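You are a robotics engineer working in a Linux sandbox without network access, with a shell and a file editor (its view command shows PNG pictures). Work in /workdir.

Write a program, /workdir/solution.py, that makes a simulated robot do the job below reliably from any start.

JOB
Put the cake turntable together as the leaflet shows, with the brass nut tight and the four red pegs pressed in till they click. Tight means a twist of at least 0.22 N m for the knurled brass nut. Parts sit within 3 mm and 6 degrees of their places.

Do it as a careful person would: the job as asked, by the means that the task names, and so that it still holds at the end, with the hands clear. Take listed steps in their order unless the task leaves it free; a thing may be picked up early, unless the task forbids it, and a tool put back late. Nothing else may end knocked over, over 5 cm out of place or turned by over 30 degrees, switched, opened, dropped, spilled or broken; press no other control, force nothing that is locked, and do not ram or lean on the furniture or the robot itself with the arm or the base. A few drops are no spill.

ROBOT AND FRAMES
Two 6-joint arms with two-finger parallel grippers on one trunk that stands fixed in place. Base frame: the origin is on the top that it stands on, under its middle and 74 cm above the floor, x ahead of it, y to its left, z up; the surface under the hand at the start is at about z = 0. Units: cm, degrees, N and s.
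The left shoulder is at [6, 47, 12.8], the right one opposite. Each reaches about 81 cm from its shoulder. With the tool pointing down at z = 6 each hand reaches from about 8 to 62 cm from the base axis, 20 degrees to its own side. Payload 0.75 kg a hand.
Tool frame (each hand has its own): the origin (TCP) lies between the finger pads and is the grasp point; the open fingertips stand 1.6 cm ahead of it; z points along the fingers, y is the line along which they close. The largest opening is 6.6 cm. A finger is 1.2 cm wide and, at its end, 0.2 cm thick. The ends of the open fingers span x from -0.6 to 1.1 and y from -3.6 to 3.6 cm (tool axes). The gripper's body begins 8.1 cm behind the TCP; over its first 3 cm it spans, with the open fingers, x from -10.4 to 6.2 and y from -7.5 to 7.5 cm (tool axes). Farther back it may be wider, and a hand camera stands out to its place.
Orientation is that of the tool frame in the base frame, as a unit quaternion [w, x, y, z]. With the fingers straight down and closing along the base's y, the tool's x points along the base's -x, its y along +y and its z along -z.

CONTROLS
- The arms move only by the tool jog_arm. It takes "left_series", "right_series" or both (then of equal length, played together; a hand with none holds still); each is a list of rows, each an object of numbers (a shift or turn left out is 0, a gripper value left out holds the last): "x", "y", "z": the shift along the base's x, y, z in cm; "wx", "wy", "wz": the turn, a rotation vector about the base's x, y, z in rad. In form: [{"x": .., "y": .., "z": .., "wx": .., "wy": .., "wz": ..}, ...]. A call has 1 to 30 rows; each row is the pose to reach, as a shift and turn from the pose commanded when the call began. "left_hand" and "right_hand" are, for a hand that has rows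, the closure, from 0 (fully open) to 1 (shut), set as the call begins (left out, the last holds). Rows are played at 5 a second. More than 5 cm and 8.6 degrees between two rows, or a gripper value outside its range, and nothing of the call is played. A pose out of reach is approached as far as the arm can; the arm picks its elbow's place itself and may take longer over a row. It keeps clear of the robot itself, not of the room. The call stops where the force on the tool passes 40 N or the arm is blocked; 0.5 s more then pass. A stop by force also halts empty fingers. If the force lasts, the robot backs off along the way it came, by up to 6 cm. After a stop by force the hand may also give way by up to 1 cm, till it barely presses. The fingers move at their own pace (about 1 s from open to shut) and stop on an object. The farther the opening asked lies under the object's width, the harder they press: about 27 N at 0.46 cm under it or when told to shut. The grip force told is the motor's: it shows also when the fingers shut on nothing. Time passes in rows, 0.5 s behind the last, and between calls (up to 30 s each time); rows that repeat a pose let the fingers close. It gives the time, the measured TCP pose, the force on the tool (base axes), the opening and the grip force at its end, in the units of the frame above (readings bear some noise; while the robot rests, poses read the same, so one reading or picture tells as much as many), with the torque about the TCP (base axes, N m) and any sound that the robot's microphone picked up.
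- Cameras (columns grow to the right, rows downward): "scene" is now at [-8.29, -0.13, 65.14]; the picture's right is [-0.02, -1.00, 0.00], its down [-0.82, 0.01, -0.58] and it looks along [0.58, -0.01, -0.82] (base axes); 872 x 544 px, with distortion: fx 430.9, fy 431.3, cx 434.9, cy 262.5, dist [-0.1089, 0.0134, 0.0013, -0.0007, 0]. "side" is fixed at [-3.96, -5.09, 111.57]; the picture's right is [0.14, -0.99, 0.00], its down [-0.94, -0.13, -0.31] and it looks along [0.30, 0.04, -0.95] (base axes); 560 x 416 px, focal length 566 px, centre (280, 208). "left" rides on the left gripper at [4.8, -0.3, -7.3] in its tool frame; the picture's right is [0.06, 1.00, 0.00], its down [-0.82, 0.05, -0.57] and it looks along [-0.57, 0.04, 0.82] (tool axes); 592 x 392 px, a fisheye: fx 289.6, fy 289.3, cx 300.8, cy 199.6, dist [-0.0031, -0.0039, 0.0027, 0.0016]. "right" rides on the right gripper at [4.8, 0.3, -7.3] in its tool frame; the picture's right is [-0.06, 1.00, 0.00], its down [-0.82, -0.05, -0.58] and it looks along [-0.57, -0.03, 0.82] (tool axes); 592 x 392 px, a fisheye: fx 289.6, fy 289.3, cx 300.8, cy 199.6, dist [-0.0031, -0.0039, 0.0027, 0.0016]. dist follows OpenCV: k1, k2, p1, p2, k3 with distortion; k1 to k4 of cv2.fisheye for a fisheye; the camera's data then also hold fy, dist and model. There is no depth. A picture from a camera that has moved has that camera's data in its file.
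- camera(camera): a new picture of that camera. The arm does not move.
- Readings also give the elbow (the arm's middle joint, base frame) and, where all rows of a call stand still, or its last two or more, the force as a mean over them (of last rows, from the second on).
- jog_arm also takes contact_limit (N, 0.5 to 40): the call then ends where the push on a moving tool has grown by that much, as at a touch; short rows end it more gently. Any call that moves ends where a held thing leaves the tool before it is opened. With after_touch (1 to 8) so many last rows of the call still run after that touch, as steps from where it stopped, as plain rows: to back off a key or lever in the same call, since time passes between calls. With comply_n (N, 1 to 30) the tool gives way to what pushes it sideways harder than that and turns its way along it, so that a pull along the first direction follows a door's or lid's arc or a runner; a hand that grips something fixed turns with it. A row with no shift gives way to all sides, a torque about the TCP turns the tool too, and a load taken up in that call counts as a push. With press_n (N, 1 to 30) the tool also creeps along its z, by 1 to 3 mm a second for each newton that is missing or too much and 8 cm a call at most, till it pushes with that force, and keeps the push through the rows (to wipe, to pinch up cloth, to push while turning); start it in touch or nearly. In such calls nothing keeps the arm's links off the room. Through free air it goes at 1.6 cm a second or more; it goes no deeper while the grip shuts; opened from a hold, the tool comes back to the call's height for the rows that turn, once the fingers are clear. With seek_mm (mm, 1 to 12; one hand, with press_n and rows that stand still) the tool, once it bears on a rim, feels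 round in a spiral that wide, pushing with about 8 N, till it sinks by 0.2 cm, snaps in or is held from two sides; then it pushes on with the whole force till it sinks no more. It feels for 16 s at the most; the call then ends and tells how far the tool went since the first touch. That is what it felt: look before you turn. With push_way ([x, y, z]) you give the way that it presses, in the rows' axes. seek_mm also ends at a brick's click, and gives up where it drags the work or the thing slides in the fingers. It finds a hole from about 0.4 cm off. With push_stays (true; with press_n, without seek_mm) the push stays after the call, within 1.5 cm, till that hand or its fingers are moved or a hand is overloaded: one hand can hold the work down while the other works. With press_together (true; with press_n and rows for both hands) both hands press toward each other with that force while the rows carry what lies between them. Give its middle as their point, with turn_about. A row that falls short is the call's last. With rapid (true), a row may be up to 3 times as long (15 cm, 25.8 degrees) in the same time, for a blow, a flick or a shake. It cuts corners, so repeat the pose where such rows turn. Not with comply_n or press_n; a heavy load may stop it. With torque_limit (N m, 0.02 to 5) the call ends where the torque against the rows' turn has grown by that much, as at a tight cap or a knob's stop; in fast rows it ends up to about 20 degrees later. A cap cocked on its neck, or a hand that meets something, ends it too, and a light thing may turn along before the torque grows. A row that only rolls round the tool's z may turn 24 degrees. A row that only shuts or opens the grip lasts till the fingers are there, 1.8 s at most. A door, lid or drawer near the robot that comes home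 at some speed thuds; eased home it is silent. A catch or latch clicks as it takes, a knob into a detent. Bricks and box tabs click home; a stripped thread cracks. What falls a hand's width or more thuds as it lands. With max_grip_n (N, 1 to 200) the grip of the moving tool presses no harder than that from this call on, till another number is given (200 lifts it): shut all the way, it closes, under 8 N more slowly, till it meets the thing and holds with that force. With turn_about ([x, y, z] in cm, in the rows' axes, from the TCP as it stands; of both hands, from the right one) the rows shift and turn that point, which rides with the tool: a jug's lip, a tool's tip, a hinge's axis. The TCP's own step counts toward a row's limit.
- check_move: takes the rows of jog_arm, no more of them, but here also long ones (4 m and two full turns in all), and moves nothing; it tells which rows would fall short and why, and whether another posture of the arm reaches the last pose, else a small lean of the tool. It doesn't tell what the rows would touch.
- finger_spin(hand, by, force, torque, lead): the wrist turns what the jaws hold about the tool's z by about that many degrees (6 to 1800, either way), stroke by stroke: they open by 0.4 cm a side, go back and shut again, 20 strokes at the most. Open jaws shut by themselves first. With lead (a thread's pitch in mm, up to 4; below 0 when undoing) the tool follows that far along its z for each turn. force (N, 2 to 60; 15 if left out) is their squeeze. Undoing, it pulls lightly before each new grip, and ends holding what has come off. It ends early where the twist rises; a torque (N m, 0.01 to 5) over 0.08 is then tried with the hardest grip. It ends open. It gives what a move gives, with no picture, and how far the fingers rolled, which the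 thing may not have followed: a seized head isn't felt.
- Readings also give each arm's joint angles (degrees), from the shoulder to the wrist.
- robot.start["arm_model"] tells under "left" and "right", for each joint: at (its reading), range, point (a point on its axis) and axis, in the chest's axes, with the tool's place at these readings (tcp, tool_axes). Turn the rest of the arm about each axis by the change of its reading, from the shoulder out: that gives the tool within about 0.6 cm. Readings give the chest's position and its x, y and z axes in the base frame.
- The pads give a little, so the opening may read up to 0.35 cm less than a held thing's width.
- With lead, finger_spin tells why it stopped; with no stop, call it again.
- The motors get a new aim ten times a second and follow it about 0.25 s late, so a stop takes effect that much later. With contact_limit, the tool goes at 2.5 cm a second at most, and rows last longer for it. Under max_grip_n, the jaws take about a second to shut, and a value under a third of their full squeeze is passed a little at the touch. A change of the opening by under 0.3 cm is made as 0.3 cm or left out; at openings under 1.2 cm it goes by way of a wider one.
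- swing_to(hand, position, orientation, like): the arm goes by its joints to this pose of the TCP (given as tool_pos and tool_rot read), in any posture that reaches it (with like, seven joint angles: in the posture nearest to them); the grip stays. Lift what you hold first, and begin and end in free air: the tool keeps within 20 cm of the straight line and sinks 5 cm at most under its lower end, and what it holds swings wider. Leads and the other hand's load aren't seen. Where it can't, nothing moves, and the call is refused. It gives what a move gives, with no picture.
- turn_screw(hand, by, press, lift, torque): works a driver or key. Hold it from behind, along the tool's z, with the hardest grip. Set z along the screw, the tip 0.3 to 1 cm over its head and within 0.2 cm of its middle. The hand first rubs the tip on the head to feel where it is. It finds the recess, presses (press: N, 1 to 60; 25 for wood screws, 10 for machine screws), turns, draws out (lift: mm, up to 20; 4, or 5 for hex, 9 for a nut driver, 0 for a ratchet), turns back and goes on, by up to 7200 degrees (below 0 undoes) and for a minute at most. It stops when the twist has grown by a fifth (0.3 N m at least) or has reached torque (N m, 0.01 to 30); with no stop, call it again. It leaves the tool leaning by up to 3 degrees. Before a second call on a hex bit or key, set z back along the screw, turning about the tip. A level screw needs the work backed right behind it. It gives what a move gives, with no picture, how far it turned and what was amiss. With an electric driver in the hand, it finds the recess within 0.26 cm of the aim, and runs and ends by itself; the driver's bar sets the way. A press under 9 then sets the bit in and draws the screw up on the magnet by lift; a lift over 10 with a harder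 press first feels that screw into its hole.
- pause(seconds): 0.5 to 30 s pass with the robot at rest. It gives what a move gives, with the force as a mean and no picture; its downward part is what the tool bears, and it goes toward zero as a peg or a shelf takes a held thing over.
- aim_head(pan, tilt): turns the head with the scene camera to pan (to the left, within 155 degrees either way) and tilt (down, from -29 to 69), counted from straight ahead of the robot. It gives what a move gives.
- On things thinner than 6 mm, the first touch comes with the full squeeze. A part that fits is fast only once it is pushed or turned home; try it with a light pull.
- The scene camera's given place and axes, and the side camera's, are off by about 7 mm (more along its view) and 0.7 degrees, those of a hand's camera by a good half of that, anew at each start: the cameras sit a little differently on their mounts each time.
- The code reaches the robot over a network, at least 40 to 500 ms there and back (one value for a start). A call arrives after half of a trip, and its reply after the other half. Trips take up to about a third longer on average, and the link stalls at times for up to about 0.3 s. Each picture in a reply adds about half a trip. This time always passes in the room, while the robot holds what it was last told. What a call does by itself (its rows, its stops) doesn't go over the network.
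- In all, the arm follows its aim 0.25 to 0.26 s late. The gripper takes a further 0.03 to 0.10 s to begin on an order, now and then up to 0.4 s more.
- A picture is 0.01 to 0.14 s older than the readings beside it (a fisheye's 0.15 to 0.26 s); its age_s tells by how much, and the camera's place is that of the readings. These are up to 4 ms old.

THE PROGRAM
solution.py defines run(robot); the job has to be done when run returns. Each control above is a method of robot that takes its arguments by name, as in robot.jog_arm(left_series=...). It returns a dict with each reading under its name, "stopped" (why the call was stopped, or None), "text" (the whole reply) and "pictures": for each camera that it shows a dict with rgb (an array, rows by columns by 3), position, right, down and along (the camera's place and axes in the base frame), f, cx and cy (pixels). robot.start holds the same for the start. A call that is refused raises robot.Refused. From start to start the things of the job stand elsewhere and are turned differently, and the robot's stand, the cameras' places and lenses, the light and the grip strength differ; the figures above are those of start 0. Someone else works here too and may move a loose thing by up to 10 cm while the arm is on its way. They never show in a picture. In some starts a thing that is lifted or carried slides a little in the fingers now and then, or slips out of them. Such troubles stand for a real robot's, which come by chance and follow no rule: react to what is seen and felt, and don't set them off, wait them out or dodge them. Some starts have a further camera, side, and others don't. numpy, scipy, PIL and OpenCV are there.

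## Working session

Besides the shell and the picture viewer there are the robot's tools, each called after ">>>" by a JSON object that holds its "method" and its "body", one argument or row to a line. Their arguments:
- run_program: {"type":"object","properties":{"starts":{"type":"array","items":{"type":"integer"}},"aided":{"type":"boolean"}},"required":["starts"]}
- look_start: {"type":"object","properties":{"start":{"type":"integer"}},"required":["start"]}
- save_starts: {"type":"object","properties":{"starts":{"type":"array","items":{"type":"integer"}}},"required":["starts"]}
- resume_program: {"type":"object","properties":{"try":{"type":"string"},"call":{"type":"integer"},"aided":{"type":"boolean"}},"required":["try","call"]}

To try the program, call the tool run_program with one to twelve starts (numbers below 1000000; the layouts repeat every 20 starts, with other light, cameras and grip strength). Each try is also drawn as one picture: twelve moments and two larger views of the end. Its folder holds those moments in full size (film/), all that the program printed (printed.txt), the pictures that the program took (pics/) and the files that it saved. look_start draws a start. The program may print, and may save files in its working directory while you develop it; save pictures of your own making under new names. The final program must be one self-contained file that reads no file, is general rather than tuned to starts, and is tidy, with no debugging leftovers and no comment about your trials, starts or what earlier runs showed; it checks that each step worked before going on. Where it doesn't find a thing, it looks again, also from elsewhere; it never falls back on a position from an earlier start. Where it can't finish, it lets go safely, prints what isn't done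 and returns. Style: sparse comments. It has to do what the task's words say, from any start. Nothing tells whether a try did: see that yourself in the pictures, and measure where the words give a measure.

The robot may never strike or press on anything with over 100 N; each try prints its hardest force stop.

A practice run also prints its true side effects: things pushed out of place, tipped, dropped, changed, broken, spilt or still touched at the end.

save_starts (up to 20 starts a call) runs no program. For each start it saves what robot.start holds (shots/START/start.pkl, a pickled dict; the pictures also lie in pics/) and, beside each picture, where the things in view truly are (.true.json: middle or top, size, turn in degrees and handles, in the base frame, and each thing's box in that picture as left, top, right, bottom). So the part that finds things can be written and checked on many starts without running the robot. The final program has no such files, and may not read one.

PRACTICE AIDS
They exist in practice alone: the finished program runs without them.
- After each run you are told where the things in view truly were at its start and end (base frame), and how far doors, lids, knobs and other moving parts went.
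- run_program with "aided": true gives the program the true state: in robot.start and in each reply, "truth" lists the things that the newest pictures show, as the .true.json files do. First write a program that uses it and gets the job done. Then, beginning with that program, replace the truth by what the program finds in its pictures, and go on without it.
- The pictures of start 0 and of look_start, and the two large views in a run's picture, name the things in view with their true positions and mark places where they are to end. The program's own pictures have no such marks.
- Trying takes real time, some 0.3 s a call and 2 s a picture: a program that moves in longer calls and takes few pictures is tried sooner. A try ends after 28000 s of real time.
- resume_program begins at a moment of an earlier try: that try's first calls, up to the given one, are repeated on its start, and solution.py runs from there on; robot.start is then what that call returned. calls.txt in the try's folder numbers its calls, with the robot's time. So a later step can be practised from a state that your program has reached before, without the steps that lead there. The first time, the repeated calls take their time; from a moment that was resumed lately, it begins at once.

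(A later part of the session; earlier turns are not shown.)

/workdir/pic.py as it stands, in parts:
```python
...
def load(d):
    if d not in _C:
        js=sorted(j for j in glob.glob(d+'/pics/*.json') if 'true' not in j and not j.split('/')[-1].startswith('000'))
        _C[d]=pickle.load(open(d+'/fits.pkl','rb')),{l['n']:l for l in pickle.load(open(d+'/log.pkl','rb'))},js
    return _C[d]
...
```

```bash
cd /workdir && cat src/f_job.py | sed -n 420,885p
```

```text
        heading, lean = way

        def grasp(rack):
            return leaning((rack @ rack_slot(slot))[:3, 3], square_to(rack, heading), lean) @ frame((0, 0, -.6 - abs(lean) / 130))

        view = self.approach(arm, 'rack', grasp, (7, 2.5, 0), 3.0)
        seat = arm.seen['rack'] @ rack_slot(slot)
        self.take(arm, ROLLER_PART, frame(carry(inverse(view.hand), seat[:3, 3]) * [1, 0, 1], turn(Z, 90)))

    def seat_roller(self, arm, k, heading, lean):
        def home(base, held):
            return leaning((base @ pocket(k))[:3, 3], square_to(base @ pocket(k), heading), lean) @ frame(-held[:3, 3])

        goal, held = self.aim(arm, 'base', home, 2.5)
        above = arm.sink(goal, held[:3, 3])
        if above > .6:
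            above = arm.sink(goal, held[:3, 3])
        say('down', above, carry(goal, held[:3, 3]) - carry(arm.pose, held[:3, 3]), arm.force)  #dev
        if above > 1:
            self.withdraw(arm, 2)
        self.in_base.add(k)
        try:
            self.deliver(arm, 'base', lambda view, base: self.sits(view, sunk_roller, base @ pocket(k)))
        except Failed:
            self.in_base.discard(k)
            raise
        self.in_rack.discard(min(self.in_rack))
        say(truth('roller', (arm.seen['base'] @ pocket(k))[:3, 3]))  #dev

    def fit_roller(self):
        """The left arm fills the pockets that the right one would have to stretch for, as long as it reaches the rack."""
        left, right = self.arms

        def slack(k):
            seat = self.where(right, 'base') @ pocket(k)
            return right.chain.slack(leaning(seat[:3, 3] + 3.6 * Z, square_to(seat, right.heading(seat[:3, 3])), 25))

        order = sorted(set(range(8)) - self.in_base, key=slack)
        at_hand = self.roller_grasp(left, self.where(left, 'rack') @ rack_slot(min(self.in_rack)))
        arm = left if left.part or not right.part and at_hand and slack(order[0]) < 2.2 else right
        for k in order:
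            way = self.roller_grasp(arm, self.where(arm, 'base') @ pocket(k))
            if way:
                self.park(arm.partner)
                if not arm.part:
                    self.pick_roller(arm)
                return self.seat_roller(arm, k, *way)
        raise Failed('the pockets are out of reach')

    def shared(self, arm, name):
        """A thing's pose for this arm, with the turn that the other hand has seen."""
        return frame(self.where(arm, name)[:3, 3], arm.partner.seen[name][:3, :3])

    def watched(self, arm, name, shape, holds, span):
        """How a disc sits in a hand, as the other hand's camera sees it above a thing."""
        watcher = arm.partner
        view, hand = watcher.look(), watcher.seen[name] @ inverse(self.shared(arm, name)) @ arm.pose
        view.hide(hand, *hand_hulls(arm.opening))
        fit = best_of(view.search(shape, hand @ held, span, (2, 2, 2, 5, 5, 5)) for held in holds)
        if not fit.good(.6):
            fit = best_of([fit, view.hunt(shape, hand @ holds[0], (3, 3, 2), (-10, 0, 10))])
        snap(view, 'watched', (shape, fit.pose))  #dev
        say('watched', off(fit.pose, watcher.seen[name]), fit.seen, fit.share, arm.opening, truth('platter' if name == 'cover' else 'cover'))  #dev
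        if not fit.good(.45):
            raise Failed(f'the part over the {name} is not to be seen')
        return inverse(hand) @ fit.pose

    def line_up(self, arm, name, holds, home, hover):
        """Brings a held disc over its place on a thing; gives the hand's final pose."""
        for step in range(9):
            self.check_hold(arm)
            arm.held = held = self.watched(arm, name, arm.part.shape, holds, (.5, .5, .5) if step else (2, 2, 1.2))
            if arm.part is COVER_PART:
                self.check_slide(arm, held, 1, 8)
            holds, goal = [held], home(self.shared(arm, name), held)
            miss = difference(shifted(goal, hover * Z) @ held, arm.pose @ held)
            if length(miss[:2]) < .08 + .015 * step and abs(miss[2]) < .4 and np.degrees(length(miss[3:])) < 2 + .25 * step:
                return goal
            if miss[2] < -2:
                arm.move(shifted(goal, (hover + .8) * Z), step=1)
            else:
                arm.settle(shifted(goal, hover * Z), (.05, .3, 1.5), held[:3, 3], 2)
        raise Failed(f'the {arm.part.name} could not be lined up')

    def fit_cover(self):
        arm, watcher = self.right, self.left
        base = self.where(arm, 'base')
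        heading = arm.heading(base[:3, 3])
        if not arm.part:
            self.park(watcher)
            cover = self.where(arm, 'cover')
            lean, natural = self.lean(arm, base[:3, 3] + 5 * Z, heading, 10), arm.heading(cover[:3, 3])
            first = natural + wrap(heading + yaw_of(cover) - yaw_of(base) - natural, 45)
            view = self.approach(arm, 'cover', lambda pose: tipped(pose) @ leaning((.15 + lean / 115) * Z, first, lean) @ frame(-.15 * X),
                                 (6, 2.5, 0), FULL_OPENING)
            held = inverse(view.hand) @ arm.seen['cover']
            held[1, 3] = 0
            self.take(arm, COVER_PART, held)
        self.watch(watcher, 'base')
        yaw = 45 * round((yaw_of(leaning(Z, heading, 0) @ arm.held) - yaw_of(base)) / 45)

        def home(base, held):
            return base @ upright(COVER_PLATE * Z, yaw) @ inverse(held)

        arm.travel(shifted(home(self.where(arm, 'base'), arm.held), (POST + 1.8) * Z), self.clear, step=2.5)
        goal = self.line_up(arm, 'base', [arm.held], home, POST + .6)
        self.insert(arm, goal, arm.held[:3, 3], POST)
        cover = arm.pose @ self.watched(arm, 'base', COVER_PART.shape, [arm.held], (.5, .5, 1))
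        if cover[2, 3] > BASE_TOP + COVER_PLATE + .7:
            self.withdraw(arm, POST + .5)
        arm.relax()
        arm.grip(FULL_OPENING)
        view = watcher.look()
        view.hide(watcher.seen['base'] @ inverse(self.shared(arm, 'base')) @ arm.pose, *hand_hulls(arm.opening))
        seat = frame((*cover[:2, 3] + (watcher.seen['base'] - self.shared(arm, 'base'))[:2, 3], watcher.seen['base'][2, 3] + COVER_PLATE),
                     watcher.seen['base'][:3, :3])
        if not self.sits(view, covered_shape, seat, .6):
            arm.grip(0)
            self.withdraw(arm, POST + .5)
        self.release(arm, FULL_OPENING, arm.within_reach(shifted(arm.pose, 5 * Z)))
        self.mounted(watcher, 'cover', seat)
        say(truth('cover'), truth('base'))  #dev

    def free_heading(self, arm, name, grasp, opening):
        """The heading nearest to the arm's own at which the hand has room around a thing."""
        pose = self.where(arm, name or 'stand')
        things = {other: circles for other, circles in self.obstacles(arm).items() if other != name}
        natural = arm.heading(pose[:3, 3])
        return natural + max(range(-105, 106, 15), key=lambda skew: min(self.room(things, grasp(pose, natural + skew), opening), 1.5)
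                             - abs(skew) / 200 - 9 * (not arm.reaches(shifted(grasp(pose, natural + skew), 3 * Z))))

    def lean(self, arm, place, heading, least):
        lean = arm.lean_for(place, heading, least)
        if lean is None:
            raise Failed('the turntable is out of reach')
        return lean

    def standing(self, place, heading, lean, held):
        """The hand's pose in which a held part stands upright at a place."""
        rotation = leaning(place, heading, lean)[:3, :3]
        return frame(place, spin(np.cross(rotation @ held[:3, 2], Z)) @ rotation) @ frame(-held[:3, 3])

    def nut_grasp(self, nut, heading, depth=NUT - .2):
        """Holds the nut on the axis that the hand rolls about."""
        return tipped(nut) @ leaning(-depth * Z, heading, 0) @ frame(.26 * X)

    def start_nut(self):
        """Sets the nut on the post, and keeps hold of it."""
        arm = self.left
        self.park(self.right)
        if not arm.part:
            first = self.free_heading(arm, 'nut', self.nut_grasp, 5.8)
            view = self.approach(arm, 'nut', lambda nut: self.nut_grasp(nut, first), (9, 3, 0), 5.8, (.1, .15, 1))
            if gap(arm.seen['nut'], self.where(arm, 'cover')) < .4 and tilt_of(arm.seen['nut']) < 8:
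                return arm.seen['nut']
            held = inverse(view.hand) @ arm.seen['nut']
            held[1, 3] = 0
            self.take(arm, NUT_PART, held)
        heading = arm.heading(self.where(arm, 'cover')[:3, 3])
        goal, held = self.aim(arm, 'cover', lambda cover, held: self.standing(carry(cover, (HUB + NUT) * Z), heading, 0, held),
                              POST - COVER_PLATE - HUB + .6, .05)
        above = arm.sink(shifted(goal, -.1 * Z), held[:3, 3], .25)
        cover, held = self.sight(arm, 'cover')
        say('nut sunk', above, (arm.pose @ held - cover)[:3, 3], truth('nut'), truth('base'))  #dev
        if gap(arm.pose @ held, cover) > .3:
            self.withdraw(arm, 1.5)
        arm.part = None
        return arm.pose @ held

    def nut_on_post(self, arm):
        """Looks for the nut on the post; tells how far it is above its seat."""
        for again in (False, True):
            if again:
                arm.move(shifted(arm.pose, 2 * Z), step=1)
            view = arm.look()
            fit = arm.inspect(view, nut_face, inverse(view.hand) @ upright(self.nut[:3, 3]), (.6, .6, .6, .5, .5, .1), (1, 1, .6))
            snap(view, 'nuttop', (nut_face, view.hand @ fit.pose))  #dev
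            view.hide(view.hand @ fit.pose, cylinder(HUB_RADIUS + .1, -POST - .5, .2))
            cover, nut = self.spot(arm, 'cover', view), view.hand @ fit.pose
            say('nut', cover is not None and (nut - cover)[:3, 3], fit.seen, fit.share, truth('nut'), truth('base'))  #dev
            if cover is not None and fit.good(.5) and gap(nut, cover) < .5:
                ray = (nut - view.pose)[:3, 3]
                top = nut[2, 3] + ray[2] * ((cover - nut)[:2, 3] @ ray[:2]) / (ray[:2] @ ray[:2])
                self.nut = upright((*cover[:2, 3], top))
                say('high', top - cover[2, 3] - HUB - NUT)  #dev
                return top - cover[2, 3] - HUB - NUT
        self.askew.add('nut')
        self.relocate(arm, 'nut', self.nut)
        self.nut = None
        raise Failed('the nut is not on the post')

    def fit_nut(self):
        """Turns the nut stroke by stroke till it is down and has proved tight in two grips."""
        arm = self.left
        if self.nut is None:
            self.nut = self.start_nut()
        else:
            arm.grip(FULL_OPENING)
            heading = arm.heading(self.nut[:3, 3])
            self.approach(arm, 'cover', lambda cover: self.nut_grasp(shifted(cover, (HUB + NUT + .8) * Z), heading), (5, 1), FULL_OPENING)
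        high, proofs, slips = 1.0, 0, 0
        for _ in range(14):
            start = np.degrees(arm.joints[5])
            stopped = arm.holds(NUT_PART) and not arm.roll(160, 10 if high > .3 else 3, torque_limit=.15)
            tight = stopped and arm.tighten(max(TIGHT, TIGHT + .07 - .025 * slips)) and arm.holds(NUT_PART)
            turned, slips = np.degrees(arm.joints[5]) - start, slips + (stopped and not tight)
            say('stroke', turned, arm.opening, arm.twist, arm.force)  #dev
            arm.grip(FULL_OPENING)
            if not tight or np.degrees(arm.joints[5]) > 100:
                arm.roll(-160, 20)
            high = self.nut_on_post(arm)
            proofs = proofs * (turned < 25) + (tight and high < .4)
            if proofs == 2:
                self.release(arm, FULL_OPENING)
                self.done.append('nut')
                return self.relocate(arm, 'cover', arm.seen['cover'])
            arm.settle(self.nut_grasp(self.nut, yaw_of(arm.pose) + 180, min(.9, high + NUT - .32)), (.08, .12, 1.2), tries=4)
            arm.grip(0)
            arm.sink(shifted(arm.pose, -.4 * Z), np.zeros(3))
        raise Failed('the nut did not come tight')

    def pick_upright(self, arm, part, slot, lean, depth):
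        """Takes the spindle or a peg from the stand, with the fingertips a depth below its top."""
        opening = part.width + 1.5

        def grasp(stand, heading):
            return leaning(carry(stand @ stand_slot(slot), -depth * Z), heading, lean) @ frame(-.1 * X)

        self.in_stand.discard(slot)
        heading = self.free_heading(arm, None, grasp, opening)
        self.in_stand.add(slot)
        view = self.approach(arm, 'stand', lambda stand: grasp(stand, heading), (7, 2.5, 0), opening)
        seat = upright((arm.seen['stand'] @ stand_slot(slot))[:3, 3])
        held = inverse(view.hand) @ seat
        held[1, 3] = 0
        self.take(arm, part, held)

    def spindle_stands(self, view, cover):
        """A seated spindle hides the post's teal bore and does not show across the nut's face."""
        bore = view.colours(carry(cover, (POST - COVER_PLATE) * Z + .3 * radials(12))) @ CUES[TEAL]
        view.hide(cover @ frame((SPINDLE_TOP - COVER_PLATE) * Z), cylinder(SPINDLE_RADIUS + .15, POST - SPINDLE_TOP, .15))
        face = view.colours(carry(cover, (HUB + NUT + .1) * Z + 1.9 * radials(60))) @ CUES[BRASS]
        say('bore', np.sort(bore)[-3], np.sort(face / np.minimum(np.roll(face, 7), np.roll(face, -7)))[:3], len(face))  #dev
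        return np.sum(bore > .25) < 3 and np.sum(face < .4 * np.minimum(np.roll(face, 7), np.roll(face, -7))) < 2

    def fit_spindle(self):
        arm = self.left
        centre = self.where(arm, 'cover')[:3, 3]
        heading = arm.heading(centre)
        lean = self.lean(arm, centre + 7 * Z, heading, 15)
        if not arm.part:
            self.pick_upright(arm, SPINDLE_PART, 0, lean, .9)
        depth, top = SPINDLE - SPINDLE_TOP + POST, (SPINDLE_TOP - COVER_PLATE) * Z

        goal, held = self.aim(arm, 'cover', lambda cover, held: self.standing(carry(cover, top), heading, lean, held),
                              depth + .4, .04, lambda eye: ring(POST_BORE, (POST - COVER_PLATE) * Z, 36, DARK), .8)
        if self.insert(arm, goal, carry(held, -SPINDLE * Z), depth) > .75:
            self.withdraw(arm, depth)
        self.deliver(arm, 'cover', self.spindle_stands)
        self.in_stand.discard(0)
        self.done.append('spindle')
        say(truth('spindle'), truth('base'))  #dev

    def rim_grasp(self, platter, heading, pitch):
        """The hand with one finger above and one below the platter's rim."""
        return tipped(platter) @ leaning(turn(Z, heading) @ (-8, 0, -.15), heading, 90 - pitch) @ upright((0, 0, 0), 90)

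    def pick_platter(self, arm):
        platter, cover = self.where(arm, 'platter'), self.where(arm, 'cover')
        swing = wrap(yaw_of(cover) - yaw_of(platter), 45)
        things = self.obstacles(arm)
        del things['platter']

        def merit(heading):
            pick = self.rim_grasp(platter, heading, 30)
            place = self.rim_grasp(frame((*cover[:2, 3], PLATTER_TOP)), heading + swing, 0)
            rooms = self.room(things, pick, 4), self.room({'': things['stand'] + things['rack']}, place, 3)
            return min(*rooms, 2.5) - abs(heading + 85) / 100 - 9 * (not (arm.reaches(pick) and arm.reaches(place)))

        heading = max(range(-125, -44, 10), key=merit)
        say('heading', heading, merit(heading), swing)  #dev
        self.approach(arm, 'platter', lambda pose: self.rim_grasp(pose, heading, 30) @ frame(-4 * Z), (8, 3, 0), 4, (.2, .15, 1.5))
        platter = arm.seen['platter']
        grasp = self.rim_grasp(platter, heading, 30)
        arm.move(grasp, step=1)
        arm.settle(grasp, (.15, .2, 2), tries=3)
        level = inverse(self.rim_grasp(frame(), heading, 0)) @ upright(turn(Z, heading) @ (.45, 0, .3), yaw_of(platter))
        self.take(arm, PLATTER_PART, frame(rotation=turn(X, 8)) @ level,
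                  *[self.rim_grasp(frame((*platter[:2, 3], max(z, platter[2, 3] + up))), heading, pitch)
                    for z, up, pitch in ((12, 4, 0), (18, 7, -6))])

    def fit_platter(self):
        arm, watcher = self.arms
        if not arm.part:
            self.park(arm)
            self.pick_platter(arm)
        self.watch(watcher, 'cover')
        cover = self.where(arm, 'cover')
        yaw = 45 * round((yaw_of(arm.pose @ arm.held) - yaw_of(cover)) / 45)

        def home(cover, held):
            seat = cover @ upright((PLATTER_TOP - self.heights['cover']) * Z, yaw)
            hand = seat @ inverse(held)
            excess = max(np.degrees(np.arcsin(hand[2, 2])) - 6, 0)
            return frame(seat[:3, 3], turn(unit(np.cross(Z, hand[:3, 2])), excess) @ seat[:3, :3]) @ inverse(held)

        arm.travel(shifted(home(cover, arm.held), 7 * Z), self.clear, step=1.6)
        goal = self.line_up(arm, 'cover', [frame(rotation=turn(X, droop)) @ arm.held for droop in (0, -5, 5)], home, 1.5)
        point, lying = arm.held[:3, 3], arm.held
        for wobble in np.vstack([np.zeros(3), .2 * radials(5), .36 * radials(7)]):
            if wobble.any():
                arm.settle(shifted(goal, wobble + 1.4 * Z), (.07, .3, 2), point, 3)
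            for _ in range(2):
                arm.sink(shifted(goal, wobble - .15 * Z), point, .25)
                lying = self.watched(arm, 'cover', platter_shape, [lying], (.5, .5, .8))
                if (arm.pose @ lying)[2, 3] < PLATTER_TOP + .3:
                    return self.leave_platter(arm, arm.pose @ lying)
        self.withdraw(arm, 3)

    def leave_platter(self, arm, platter):
        self.release(arm, 2.6, arm.pose @ frame(-5 * Z))
        self.askew.add('platter')
        self.relocate(arm, 'platter', platter)
        self.clear = CLEAR + 2.5
        self.park(arm)
        platter = arm.pose @ self.watched(arm, 'cover', platter_shape, [inverse(arm.pose) @ platter], (.5, .5, .8))
        if platter[2, 3] > PLATTER_TOP + .4 or tilt_of(platter) > 3 or gap(platter, self.where(arm, 'cover')) > .6:
            raise Failed('the platter is not seated')
        self.mounted(arm, 'platter', platter)

    def press_peg(self, arm, point, slant):
        """Presses till the click. The push slants inward, because the arm yields outward and would tip the peg."""
        way = turn(Z, arm.heading(arm.pose[:3, 3])) @ turn(Y, slant) @ -Z
        touch = carry(arm.pose, point)[2]
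        for force in (12, 16, 20, 23):
            arm.press(force, 5, way)
            say('press', force, touch - carry(arm.pose, point)[2], arm.force)  #dev
            on_rim = arm.part and force > 12 and touch - carry(arm.pose, point)[2] < .15
            if arm.heard('snap') or on_rim:
                break
        arm.unload(way)

    def draw_peg(self, arm, k, point):
        """Lifts a peg that has not clicked; one that takes the platter along is set down again."""
        pose = arm.pose
        arm.move(shifted(pose, 1.2 * Z), step=.6)
        arm.settle(shifted(pose, 1.2 * Z), (.3, .2, 3), tries=2)
        view = arm.look()
        view.hide(view.hand @ arm.held, *PEG_PART.hulls)
        fit = view.search(lambda eye: platter_face(eye, self.in_platter), self.where(arm, 'platter'), (.6, .6, 1), (1, 1, 1, 4, 4, 1))
        hole = carry(fit.pose, peg_hole(k)[:3, 3])
        say('drawn', carry(arm.pose, point) - hole, (arm.pose - pose)[:3, 3], show(fit.pose), fit.share, truth('platter'), truth('peg', hole, 2))  #dev
        if fit.good(.6) and carry(arm.pose, point)[2] > hole[2] + .1 and not arm.heard('snap'):
            raise Failed('the peg did not go in')
        arm.sink(pose, point)

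    def push_peg(self, arm, k, heading, lean):
        """Presses on a peg that sticks in its hole with the edge of the shut fingertips."""
        self.approach(arm, 'platter', lambda platter: leaning(carry(platter @ peg_hole(k), (PEG_HEAD + .8) * Z), heading, lean) @ frame(-.4 * X),
                      (2, 0), FULL_OPENING, (.15, .25, 2))
        arm.grip(0)
        arm.sink(shifted(arm.pose, -.8 * Z), np.zeros(3), .25)
        self.press_peg(arm, np.zeros(3), 22)
        arm.move(arm.within_reach(shifted(arm.pose, 3.5 * Z)), step=1.5)
        arm.grip(FULL_OPENING)

    def square_platter(self, arm, k, point):
        """Nudges a peg between the loosened fingers till the platter stands to the base as in the leaflet."""
        platter = self.where(arm, 'platter')
        square = platter @ upright((0, 0, 0), wrap(yaw_of(self.where(arm, 'cover')) - yaw_of(platter), 45))
        along, hole = (square @ peg_hole(k))[:3, 1], (square @ peg_hole(k))[:3, 3]
        shift, lifted = along @ (hole - carry(arm.pose, point)), shifted(arm.pose, .45 * Z)
        say('square', shift, truth('platter'), truth('base'))  #dev
        if abs(shift) > .25:
            self.release(arm, PEG_PART.width + .3, lifted)
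            for share in (0, .5, 1):
                arm.settle(shifted(lifted, share * shift * along), (.15, .2, 3), tries=3)
            say('squared', along @ (hole - carry(arm.pose, point)), arm.force, arm.opening, truth('platter'))  #dev
            arm.seen['platter'] = square

    def fit_peg(self):
        arm, k, slot = self.left, len(self.in_platter), max(self.in_stand)
        self.park(self.right)
        hole = (self.where(arm, 'platter') @ peg_hole(k))[:3, 3]
        heading = arm.heading(hole)
        lean = self.lean(arm, hole + 4 * Z, heading, 20)
        if not arm.part:
            self.pick_upright(arm, PEG_PART, slot, lean, .95)
        aside = turn(Z, heading) @ PEG_TRIES[self.misses]

        def home(platter, held):
            return self.standing(carry(platter @ peg_hole(k), PEG_HEAD * Z) + aside, heading, lean, held)

        goal, arm.held = self.aim(arm, 'platter', home, PEG - PEG_HEAD + .3, .04, lambda eye: ring(.4, peg_hole(k)[:3, 3], 28, DARK), .8)
        point = carry(arm.held, -PEG * Z)
        arm.sounds.clear()
        arm.sink(shifted(goal, .1 * Z), point, .25)
        say('sunk', carry(goal, point) - carry(arm.pose, point), arm.force)  #dev
        self.press_peg(arm, point, np.clip(16 - .8 * arm.force @ turn(Z, heading) @ X, 3, 14))
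        if not arm.heard('snap'):
            self.draw_peg(arm, k, point)
        self.in_stand.discard(slot)
        self.in_platter.add(k)
        if not self.in_stand and arm.heard('snap'):
            self.square_platter(arm, k, point)
        self.release(arm, 3.3)
        for _ in range(3):
            if not arm.heard('snap'):
                self.push_peg(arm, k, heading, lean)
        seen = self.seated(arm, 'platter', lambda view, platter: self.sits(view, peg_shape, platter @ peg_hole(k) @ frame(PEG_HEAD * Z)))
        if not (seen and arm.heard('snap')):
            self.doubts.append(f'peg {k + 1} was not ' + ('heard to click' if seen else 'seen in its hole'))
        say(truth('peg', hole, 2), truth('platter'), truth('base'))  #dev

    def persist(self, step, tries=6):
        """Repeats a step that has failed, from where things are then."""
        for self.misses in range(tries):
            checkpoint(self, step.__name__)  #dev
            try:
                return step()
            except (Failed, self.robot.Refused) as trouble:
                say('TROUBLE', trouble)  #dev
                if self.misses == tries - 1:
                    raise
            for arm in self.arms:
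                if arm.part:
                    self.secure(arm)

    def assemble(self):
        if not self.scene:
            self.persist(self.prepare, 2)
        while 'cover' not in self.done:
            if self.base_place is None or gap(self.where(self.right, 'base'), self.base_place) > 4:
                self.persist(self.place_base, 3)
            self.persist(self.fit_roller if self.in_rack else self.fit_cover)
        for name, step in (('nut', self.fit_nut), ('spindle', self.fit_spindle), ('platter', self.fit_platter)):
            if name not in self.done:
                self.persist(step)
        while self.in_stand:
            self.persist(self.fit_peg, len(PEG_TRIES))

    def clear_away(self, arm):
        if arm.part and arm.holds(arm.part):
            self.put_back(arm)
        elif arm.opening < FULL_OPENING - .5:
            arm.grip(min(arm.opening + 1.5, FULL_OPENING))
        self.park(arm)

    def left_undone(self):
        return ([f'{8 - len(self.in_base)} rollers'] * (len(self.in_base) < 8)
                + [f'the {name}' for name in ('cover', 'nut', 'spindle', 'platter') if name not in self.done]
                + [f'{4 - len(self.in_platter)} pegs'] * (len(self.in_platter) < 4) + self.doubts)

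    def work(self):
        for step in (self.assemble, lambda: self.clear_away(self.left), lambda: self.clear_away(self.right)):
            try:
                step()
            except Exception as trouble:
                note(_tb.format_exc())  #dev
                print('Gave up:', trouble)
        undone = self.left_undone()
        print('Not done: ' + ', '.join(undone) if undone else 'The turntable is assembled.')


def run(robot):
    Job(robot).work()
```

```bash
cd /workdir && ls runs | tail -15; grep -n -E "stroke|tighten|high|TROUBLE" runs/045_start192/said.txt | cut -c1-110 | head -150
```

```text
042_start191
043_start186
044_start186
045_start192
045_start193
045_start194
045_start195
045_start196
045_start197
045_start198
045_start199
045_start200
045_start201
045_start202
045_start203
166:[259 413s] TROUBLE the roller did not go in
215:[336 539s] stroke 157.73 4.33 0.07 [-4.3  4.1 -5.4]
218:[340 546s] high 0.44
219:[347 562s] stroke 318.89 4.33 0.02 [ 6.4 -8.   4.2]
222:[351 570s] high 0.25
223:[360 605s] stroke 319.72 4.33 0.06 [-3.2  4.4  1.3]
226:[364 612s] high 0.1
228:[372 642s] tighten 105.97 0.34
229:[373 643s] tighten 106.81 0.35
230:[374 644s] tighten 107.29 0.4
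231:[375 645s] tighten 107.65 0.42
232:[376 646s] tighten 107.99 0.41
233:[377 648s] tighten 108.13 0.44
234:[377 648s] stroke 268.09 4.33 0.44 [ 1.2 -2.5  1.1]
237:[381 655s] high -0.02
239:[389 667s] tighten -153.36 0.16
240:[390 669s] tighten -151.06 0.1
241:[391 670s] tighten -148.86 0.05
242:[392 671s] tighten -145.56 0.0
243:[393 672s] tighten -144.63 0.26
244:[394 674s] tighten -144.16 0.41
245:[395 675s] tighten -143.94 0.4
246:[396 676s] tighten -143.48 0.39
247:[396 676s] stroke 14.12 4.33 0.39 [  8.2 -10.9   5.5]
250:[400 680s] high -0.06
251:[406 690s] stroke 0.0 4.88 0.26 [-8.  10.3  1.2]
254:[410 694s] high -0.04
256:[418 707s] tighten -157.45 0.28
257:[419 708s] tighten -156.72 0.27
258:[420 709s] tighten -155.01 0.16
259:[421 711s] tighten -153.45 0.18
260:[422 712s] tighten -151.61 0.12
261:[423 713s] tighten -149.63 0.09
262:[424 715s] tighten -146.88 0.0
263:[425 716s] tighten -145.08 0.17
264:[425 716s] stroke 15.34 4.33 0.17 [ 5.7 -6.5  3.4]
267:[429 720s] high -0.05
269:[437 733s] tighten -155.74 0.3
270:[438 734s] tighten -155.32 0.3
271:[439 735s] tighten -154.43 0.29
272:[440 736s] tighten -153.53 0.29
273:[441 737s] tighten -152.92 0.25
274:[442 738s] tighten -151.36 0.17
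275:[443 740s] tighten -150.11 0.18
276:[444 741s] tighten -148.7 0.17
277:[444 741s] stroke 9.88 4.37 0.17 [-8.4 10.  -4.6]
280:[448 745s] high -0.02
282:[454 755s] tighten -155.7 0.23
283:[455 756s] tighten -154.52 0.2
284:[456 758s] tighten -153.17 0.21
285:[457 759s] tighten -151.75 0.15
286:[458 760s] tighten -150.55 0.1
287:[459 761s] tighten -147.95 0.02
288:[460 762s] tighten -146.03 0.01
289:[461 764s] tighten -144.83 0.24
290:[461 764s] stroke 13.71 4.33 0.24 [-1.4  2.5 -0.1]
293:[465 768s] high -0.04
295:[469 775s] tighten -156.56 0.23
296:[470 776s] tighten -155.5 0.25
297:[471 777s] tighten -154.17 0.2
298:[472 779s] tighten -152.7 0.16
299:[473 780s] tighten -151.54 0.1
300:[474 781s] tighten -149.14 0.04
301:[475 782s] tighten -147.18 0.04
302:[476 784s] tighten -145.39 0.11
303:[476 784s] stroke 14.66 4.33 0.11 [-6.1  9.3 -0.3]
306:[480 788s] high -0.03
308:[486 798s] tighten -156.1 0.2
309:[487 799s] tighten -155.03 0.24
310:[488 800s] tighten -153.87 0.19
311:[489 802s] tighten -152.38 0.16
312:[490 803s] tighten -150.71 0.13
313:[491 804s] tighten -149.34 0.05
314:[492 805s] tighten -146.72 0.03
315:[493 806s] tighten -145.19 0.1
316:[493 806s] stroke 14.26 4.37 0.1 [-5.1  7.   0.1]
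319:[497 811s] high -0.0
321:[503 821s] tighten -156.24 0.25
322:[504 822s] tighten -154.97 0.27
323:[505 823s] tighten -154.36 0.23
324:[506 824s] tighten -152.83 0.19
325:[507 826s] tighten -150.92 0.03
326:[508 827s] tighten -148.85 0.07
327:[509 828s] tighten -146.79 0.04
328:[510 830s] tighten -145.04 0.15
329:[510 830s] stroke 13.61 4.33 0.15 [ 5.  -7.1  3.7]
332:[514 834s] high -0.05
334:[522 847s] tighten -155.1 0.2
335:[523 848s] tighten -153.84 0.18
336:[524 849s] tighten -151.44 0.02
337:[525 850s] tighten -149.24 0.05
338:[526 851s] tighten -147.34 0.06
339:[527 853s] tighten -145.38 0.08
340:[528 854s] tighten -144.62 0.28
341:[529 855s] tighten -144.46 0.34
342:[529 855s] stroke 14.87 4.33 0.34 [-3.   3.5 -3.3]
345:[533 859s] high -0.04
347:[541 872s] tighten -156.39 0.19
348:[542 873s] tighten -155.65 0.26
349:[543 874s] tighten -154.97 0.32
350:[544 876s] tighten -154.2 0.26
351:[545 877s] tighten -153.34 0.25
352:[546 878s] tighten -152.25 0.25
353:[547 879s] tighten -151.68 0.23
354:[548 880s] tighten -148.78 0.0
355:[548 880s] stroke 10.98 4.45 0.0 [-9.5 11.8 -5.8]
358:[552 884s] high 0.0
359:[556 891s] TROUBLE the nut did not come tight
364:[564 905s] stroke 0.0 6.59 -0.01 [ 12.6 -15.6   1.3]
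367:[568 912s] high 0.09
369:[576 925s] tighten -155.61 0.25
370:[577 926s] tighten -153.58 0.08
371:[578 927s] tighten -151.3 0.09
372:[579 928s] tighten -149.5 0.12
373:[580 930s] tighten -146.98 0.08
374:[581 931s] tighten -145.18 0.18
375:[582 932s] tighten -144.44 0.28
376:[583 933s] tighten -143.62 0.37
377:[583 933s] stroke 15.69 4.33 0.37 [ 0.3 -0.4  0.8]
380:[587 938s] high -0.04
382:[595 952s] tighten -143.61 0.38
383:[596 953s] tighten -143.53 0.4
384:[597 954s] tighten -143.28 0.38
385:[598 955s] tighten -142.73 0.47
386:[598 955s] stroke 16.56 4.33 0.47 [-3.9  1.8 -0.6]
389:[601 958s] high 0.05
391:[609 971s] tighten -140.02 0.35
392:[610 972s] tighten -139.94 0.46
393:[610 972s] stroke 0.72 4.33 0.46 [ 3.  -4.9  1.6]
396:[613 975s] high 0.07
405:[628 1002s] TROUBLE the spindle left the hand
464:[730 1176s] TROUBLE the peg did not go in
```

```bash
cd /workdir && ls shots | head -3; python3 -c "
import pickle,glob
s=pickle.load(open(sorted(glob.glob('shots/*/start.pkl'))[0],'rb'))
print(s['arm_model']['left']['range'])
"; grep -h -E "tighten" runs/04[125]_*/said.txt | awk '{print int($4/10)*10}' | sort -n | uniq -c | tr '\n' ';'; echo; grep -n -B14 -A12 "TROUBLE the cover did not" runs/045_start199/said.txt | cut -c1-200
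```

```text
0
1
10
[[-175.0, 175.0], [-104.0, 70.0], [0.0, 0.0], [2.0, 178.0], [-175.0, 175.0], [-105.0, 126.0], [-175.0, 175.0]]
    167 -150;    114 -140;      4 -130;      6 -120;      7 -110;      1 -100;      7 -90;      8 -80;      3 -70;      5 -60;      7 0;      3 50;     16 60;      6 70;      6 80;      6 90;     21 100;     18 110;      7 120;     51 130;     28 140;
160-[225 293s] miss [ 0.1   0.1   0.07 -0.15  0.08  0.45]
161-[227 294s] right cover [ 36.51 -25.91   1.69] rv[ 0.1  0.1 11.4] 171 0.9 [-0.  -0.3  0.1  3.9  1.1 -2.3]
162-[228 296s] miss [ 0.06  0.02  0.02 -0.06 -0.03 -0.11]
163-[230 297s] right cover [ 36.56 -25.9    1.69] rv[ 0.   0.  11.4] 163 0.85 [-0.  -0.3  0.1  3.9  1.1 -2.3]
164-[232 300s] width cover 4.97 [0.15 0.   0.3 ] rv[  17.7 -159.1   -3.3]
165-[235 304s] left base [38.08  3.66  7.4 ] rv[ 0.  -0.1  0.8] 278 0.89 [ 0.   0.  -0.4  2.6 -0.1 -0.5]
166-[238 310s] watched [-0.11 -0.07  3.23 -0.06  1.31 44.24] 189 0.87 4.97 []
167-[242 314s] watched [-0.06  0.09  3.14 -0.16  0.66 45.27] 189 0.85 4.97 []
168-[246 317s] watched [-0.16 -0.07  3.01 -0.67  0.92 45.34] 189 0.88 4.97 []
169-[250 321s] watched [ 0.1   0.13  3.58  0.22 -0.62 44.96] 189 0.84 4.97 []
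170-[253 323s] watched [ 0.07  0.02  3.63  0.05 -0.31 44.52] 189 0.84 4.97 []
171-[254 326s] insert 2.43 1.33 [ 0.17  0.12 -1.33] [ 9.6 16.4 -0.3]
172-[255 327s] inserted [ 0.15 -0.03 -1.05] [4.4 6.6 9. ]
173-[257 328s] watched [-0.04  0.14  1.32  0.03  0.74 38.13] 186 0.79 4.72 []
174:[259 335s] TROUBLE the cover did not go in
175-[260 337s] ===== fit_cover
176-[264 344s] left base [38.06  3.65  7.4 ] rv[0.  0.  0.8] 279 0.88 [ 0.   0.  -0.4  2.6 -0.2 -0.6]
177-[267 350s] watched [ 0.02  0.11  2.95 -2.24  3.54 43.34] 190 0.62 4.72 []
178-[271 354s] watched [ 0.12 -0.06  3.3  -1.29  0.59 38.96] 189 0.82 4.72 []
179-[275 357s] watched [ 0.09 -0.05  3.33 -0.38 -0.41 44.23] 192 0.85 4.72 []
180-[276 360s] insert 2.43 1.71 [ 0.04 -0.01 -1.71] [ 9.9 16.3 -0.2]
181-[277 362s] inserted [ 0.04 -0.03 -0.37] [ 9.6 16.5  2.3]
182-[279 363s] watched [-0.09  0.01  0.71  0.38 -1.68 44.5 ] 188 0.73 4.72 []
183-[283 366s] sits [ 0.04 -0.03  0.06  0.07  0.27 -0.68] 266 0.86
184-[286 370s] [] []
185-[286 370s] ===== fit_nut
186-[290 378s] left nut [21.17  8.95  2.67] rv[0.1 0.  0.1] 102 0.81 [ 0.   0.4 -0.5  2.6 -0.4 -0.6]
```

```bash
cd /workdir && grep -n -B14 -A14 "TROUBLE the nut is not" runs/045_start200/said.txt | cut -c1-200
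```

```text
194-[292 373s] slid [-0.01 -0.03 -0.01 -1.4  -0.08 -0.03] 83 0.75
195-[292 373s] held [ 0.01 -0.01 -0.02 -0.24 -0.15 -0.01] 85 0.68 4.37
196-[292 373s] left cover [36.54  2.74  7.67] rv[-0.1  0.   2.8] 170 0.77 [-0.   0.3 -0.2  1.6 -0.3 -1.1]
197-[292 373s] to go [ 0.1  -0.07 -1.64]
198-[294 375s] settled [-0.    0.05 -1.6 ]
199-[297 379s] slid [ 0.12 -0.01 -0.01 -0.81  4.29  0.04] 84 0.68
200-[297 379s] held [ 0.18  0.02  0.06  0.06 -0.03  0.  ] 87 0.66 4.32
201-[297 379s] left cover [36.54  2.69  7.66] rv[-0.  -0.   2.2] 147 0.86 [-0.   0.3 -0.2  1.6 -0.2 -1.1]
202-[297 379s] nut sunk 0.99 [-0.03  0.14  3.13] [] []
203-[298 383s] stroke 158.02 4.32 0.0 [-9.4 13.2 -4. ]
204-[302 390s] left cover [36.49  2.65  7.67] rv[ 0.  -0.1  2.8] 133 0.84 [-0.   0.3 -0.2  1.6 -0.2 -1. ]
205-[302 390s] nut [0.62 0.15 2.67] 72 0.43 [] []
206-[305 393s] left cover [36.53  2.66  7.69] rv[0.1 0.  3.5] 134 0.88 [-0.   0.3 -0.2  1.6 -0.3 -1. ]
207-[305 393s] nut [0.66 0.24 2.72] 71 0.45 [] []
208:[305 393s] TROUBLE the nut is not on the post
209-[305 393s] ===== fit_nut
210-[309 401s] left nut [37.47  2.75 11.14] rv[ 4.4 21.7 -7.2] 97 0.86 [-0.   0.3 -0.2  1.6 -0.3 -1. ]
211-[310 404s] miss [-0.21 -0.13 -0.29  0.29  0.2  -0.5 ]
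212-[312 404s] left nut [37.47  2.69 10.84] rv[ 4.  21.  -7.7] 98 0.85 [-0.   0.3 -0.2  1.6 -0.3 -1. ]
213-[313 407s] miss [ 0.08 -0.08  0.14 -0.31 -0.02  0.12]
214-[321 414s] left nut [37.42  2.64 10.75] rv[ 3.7 20.2 -7.5] 97 0.85 [-0.   0.3 -0.2  1.6 -0.3 -1. ]
215-[323 420s] width nut 4.44 [-0.48  0.   -1.06] rv[ -73.  -156.7    4.2]
216-[326 422s] held [-0.05 -0.02  0.35 -0.02 -0.27  0.  ] 82 0.79 4.44
217-[326 422s] left cover [36.43  2.58  7.69] rv[ 0.1 -0.1  4.3] 167 0.8 [-0.   0.3 -0.2  1.4 -0.4 -1.2]
218-[326 422s] to go [-0.03 -0.04 -2.94]
219-[329 425s] held [-0.05 -0.01  0.34 -0.16  0.03  0.02] 82 0.84 4.44
220-[329 425s] left cover [36.53  2.59  7.69] rv[-0.1  0.1  2.8] 171 0.79 [-0.   0.3 -0.2  1.5 -0.4 -1.1]
221-[329 425s] to go [ 0.04  0.02 -1.91]
222-[329 425s] settled [ 0.04  0.02 -1.91]
```

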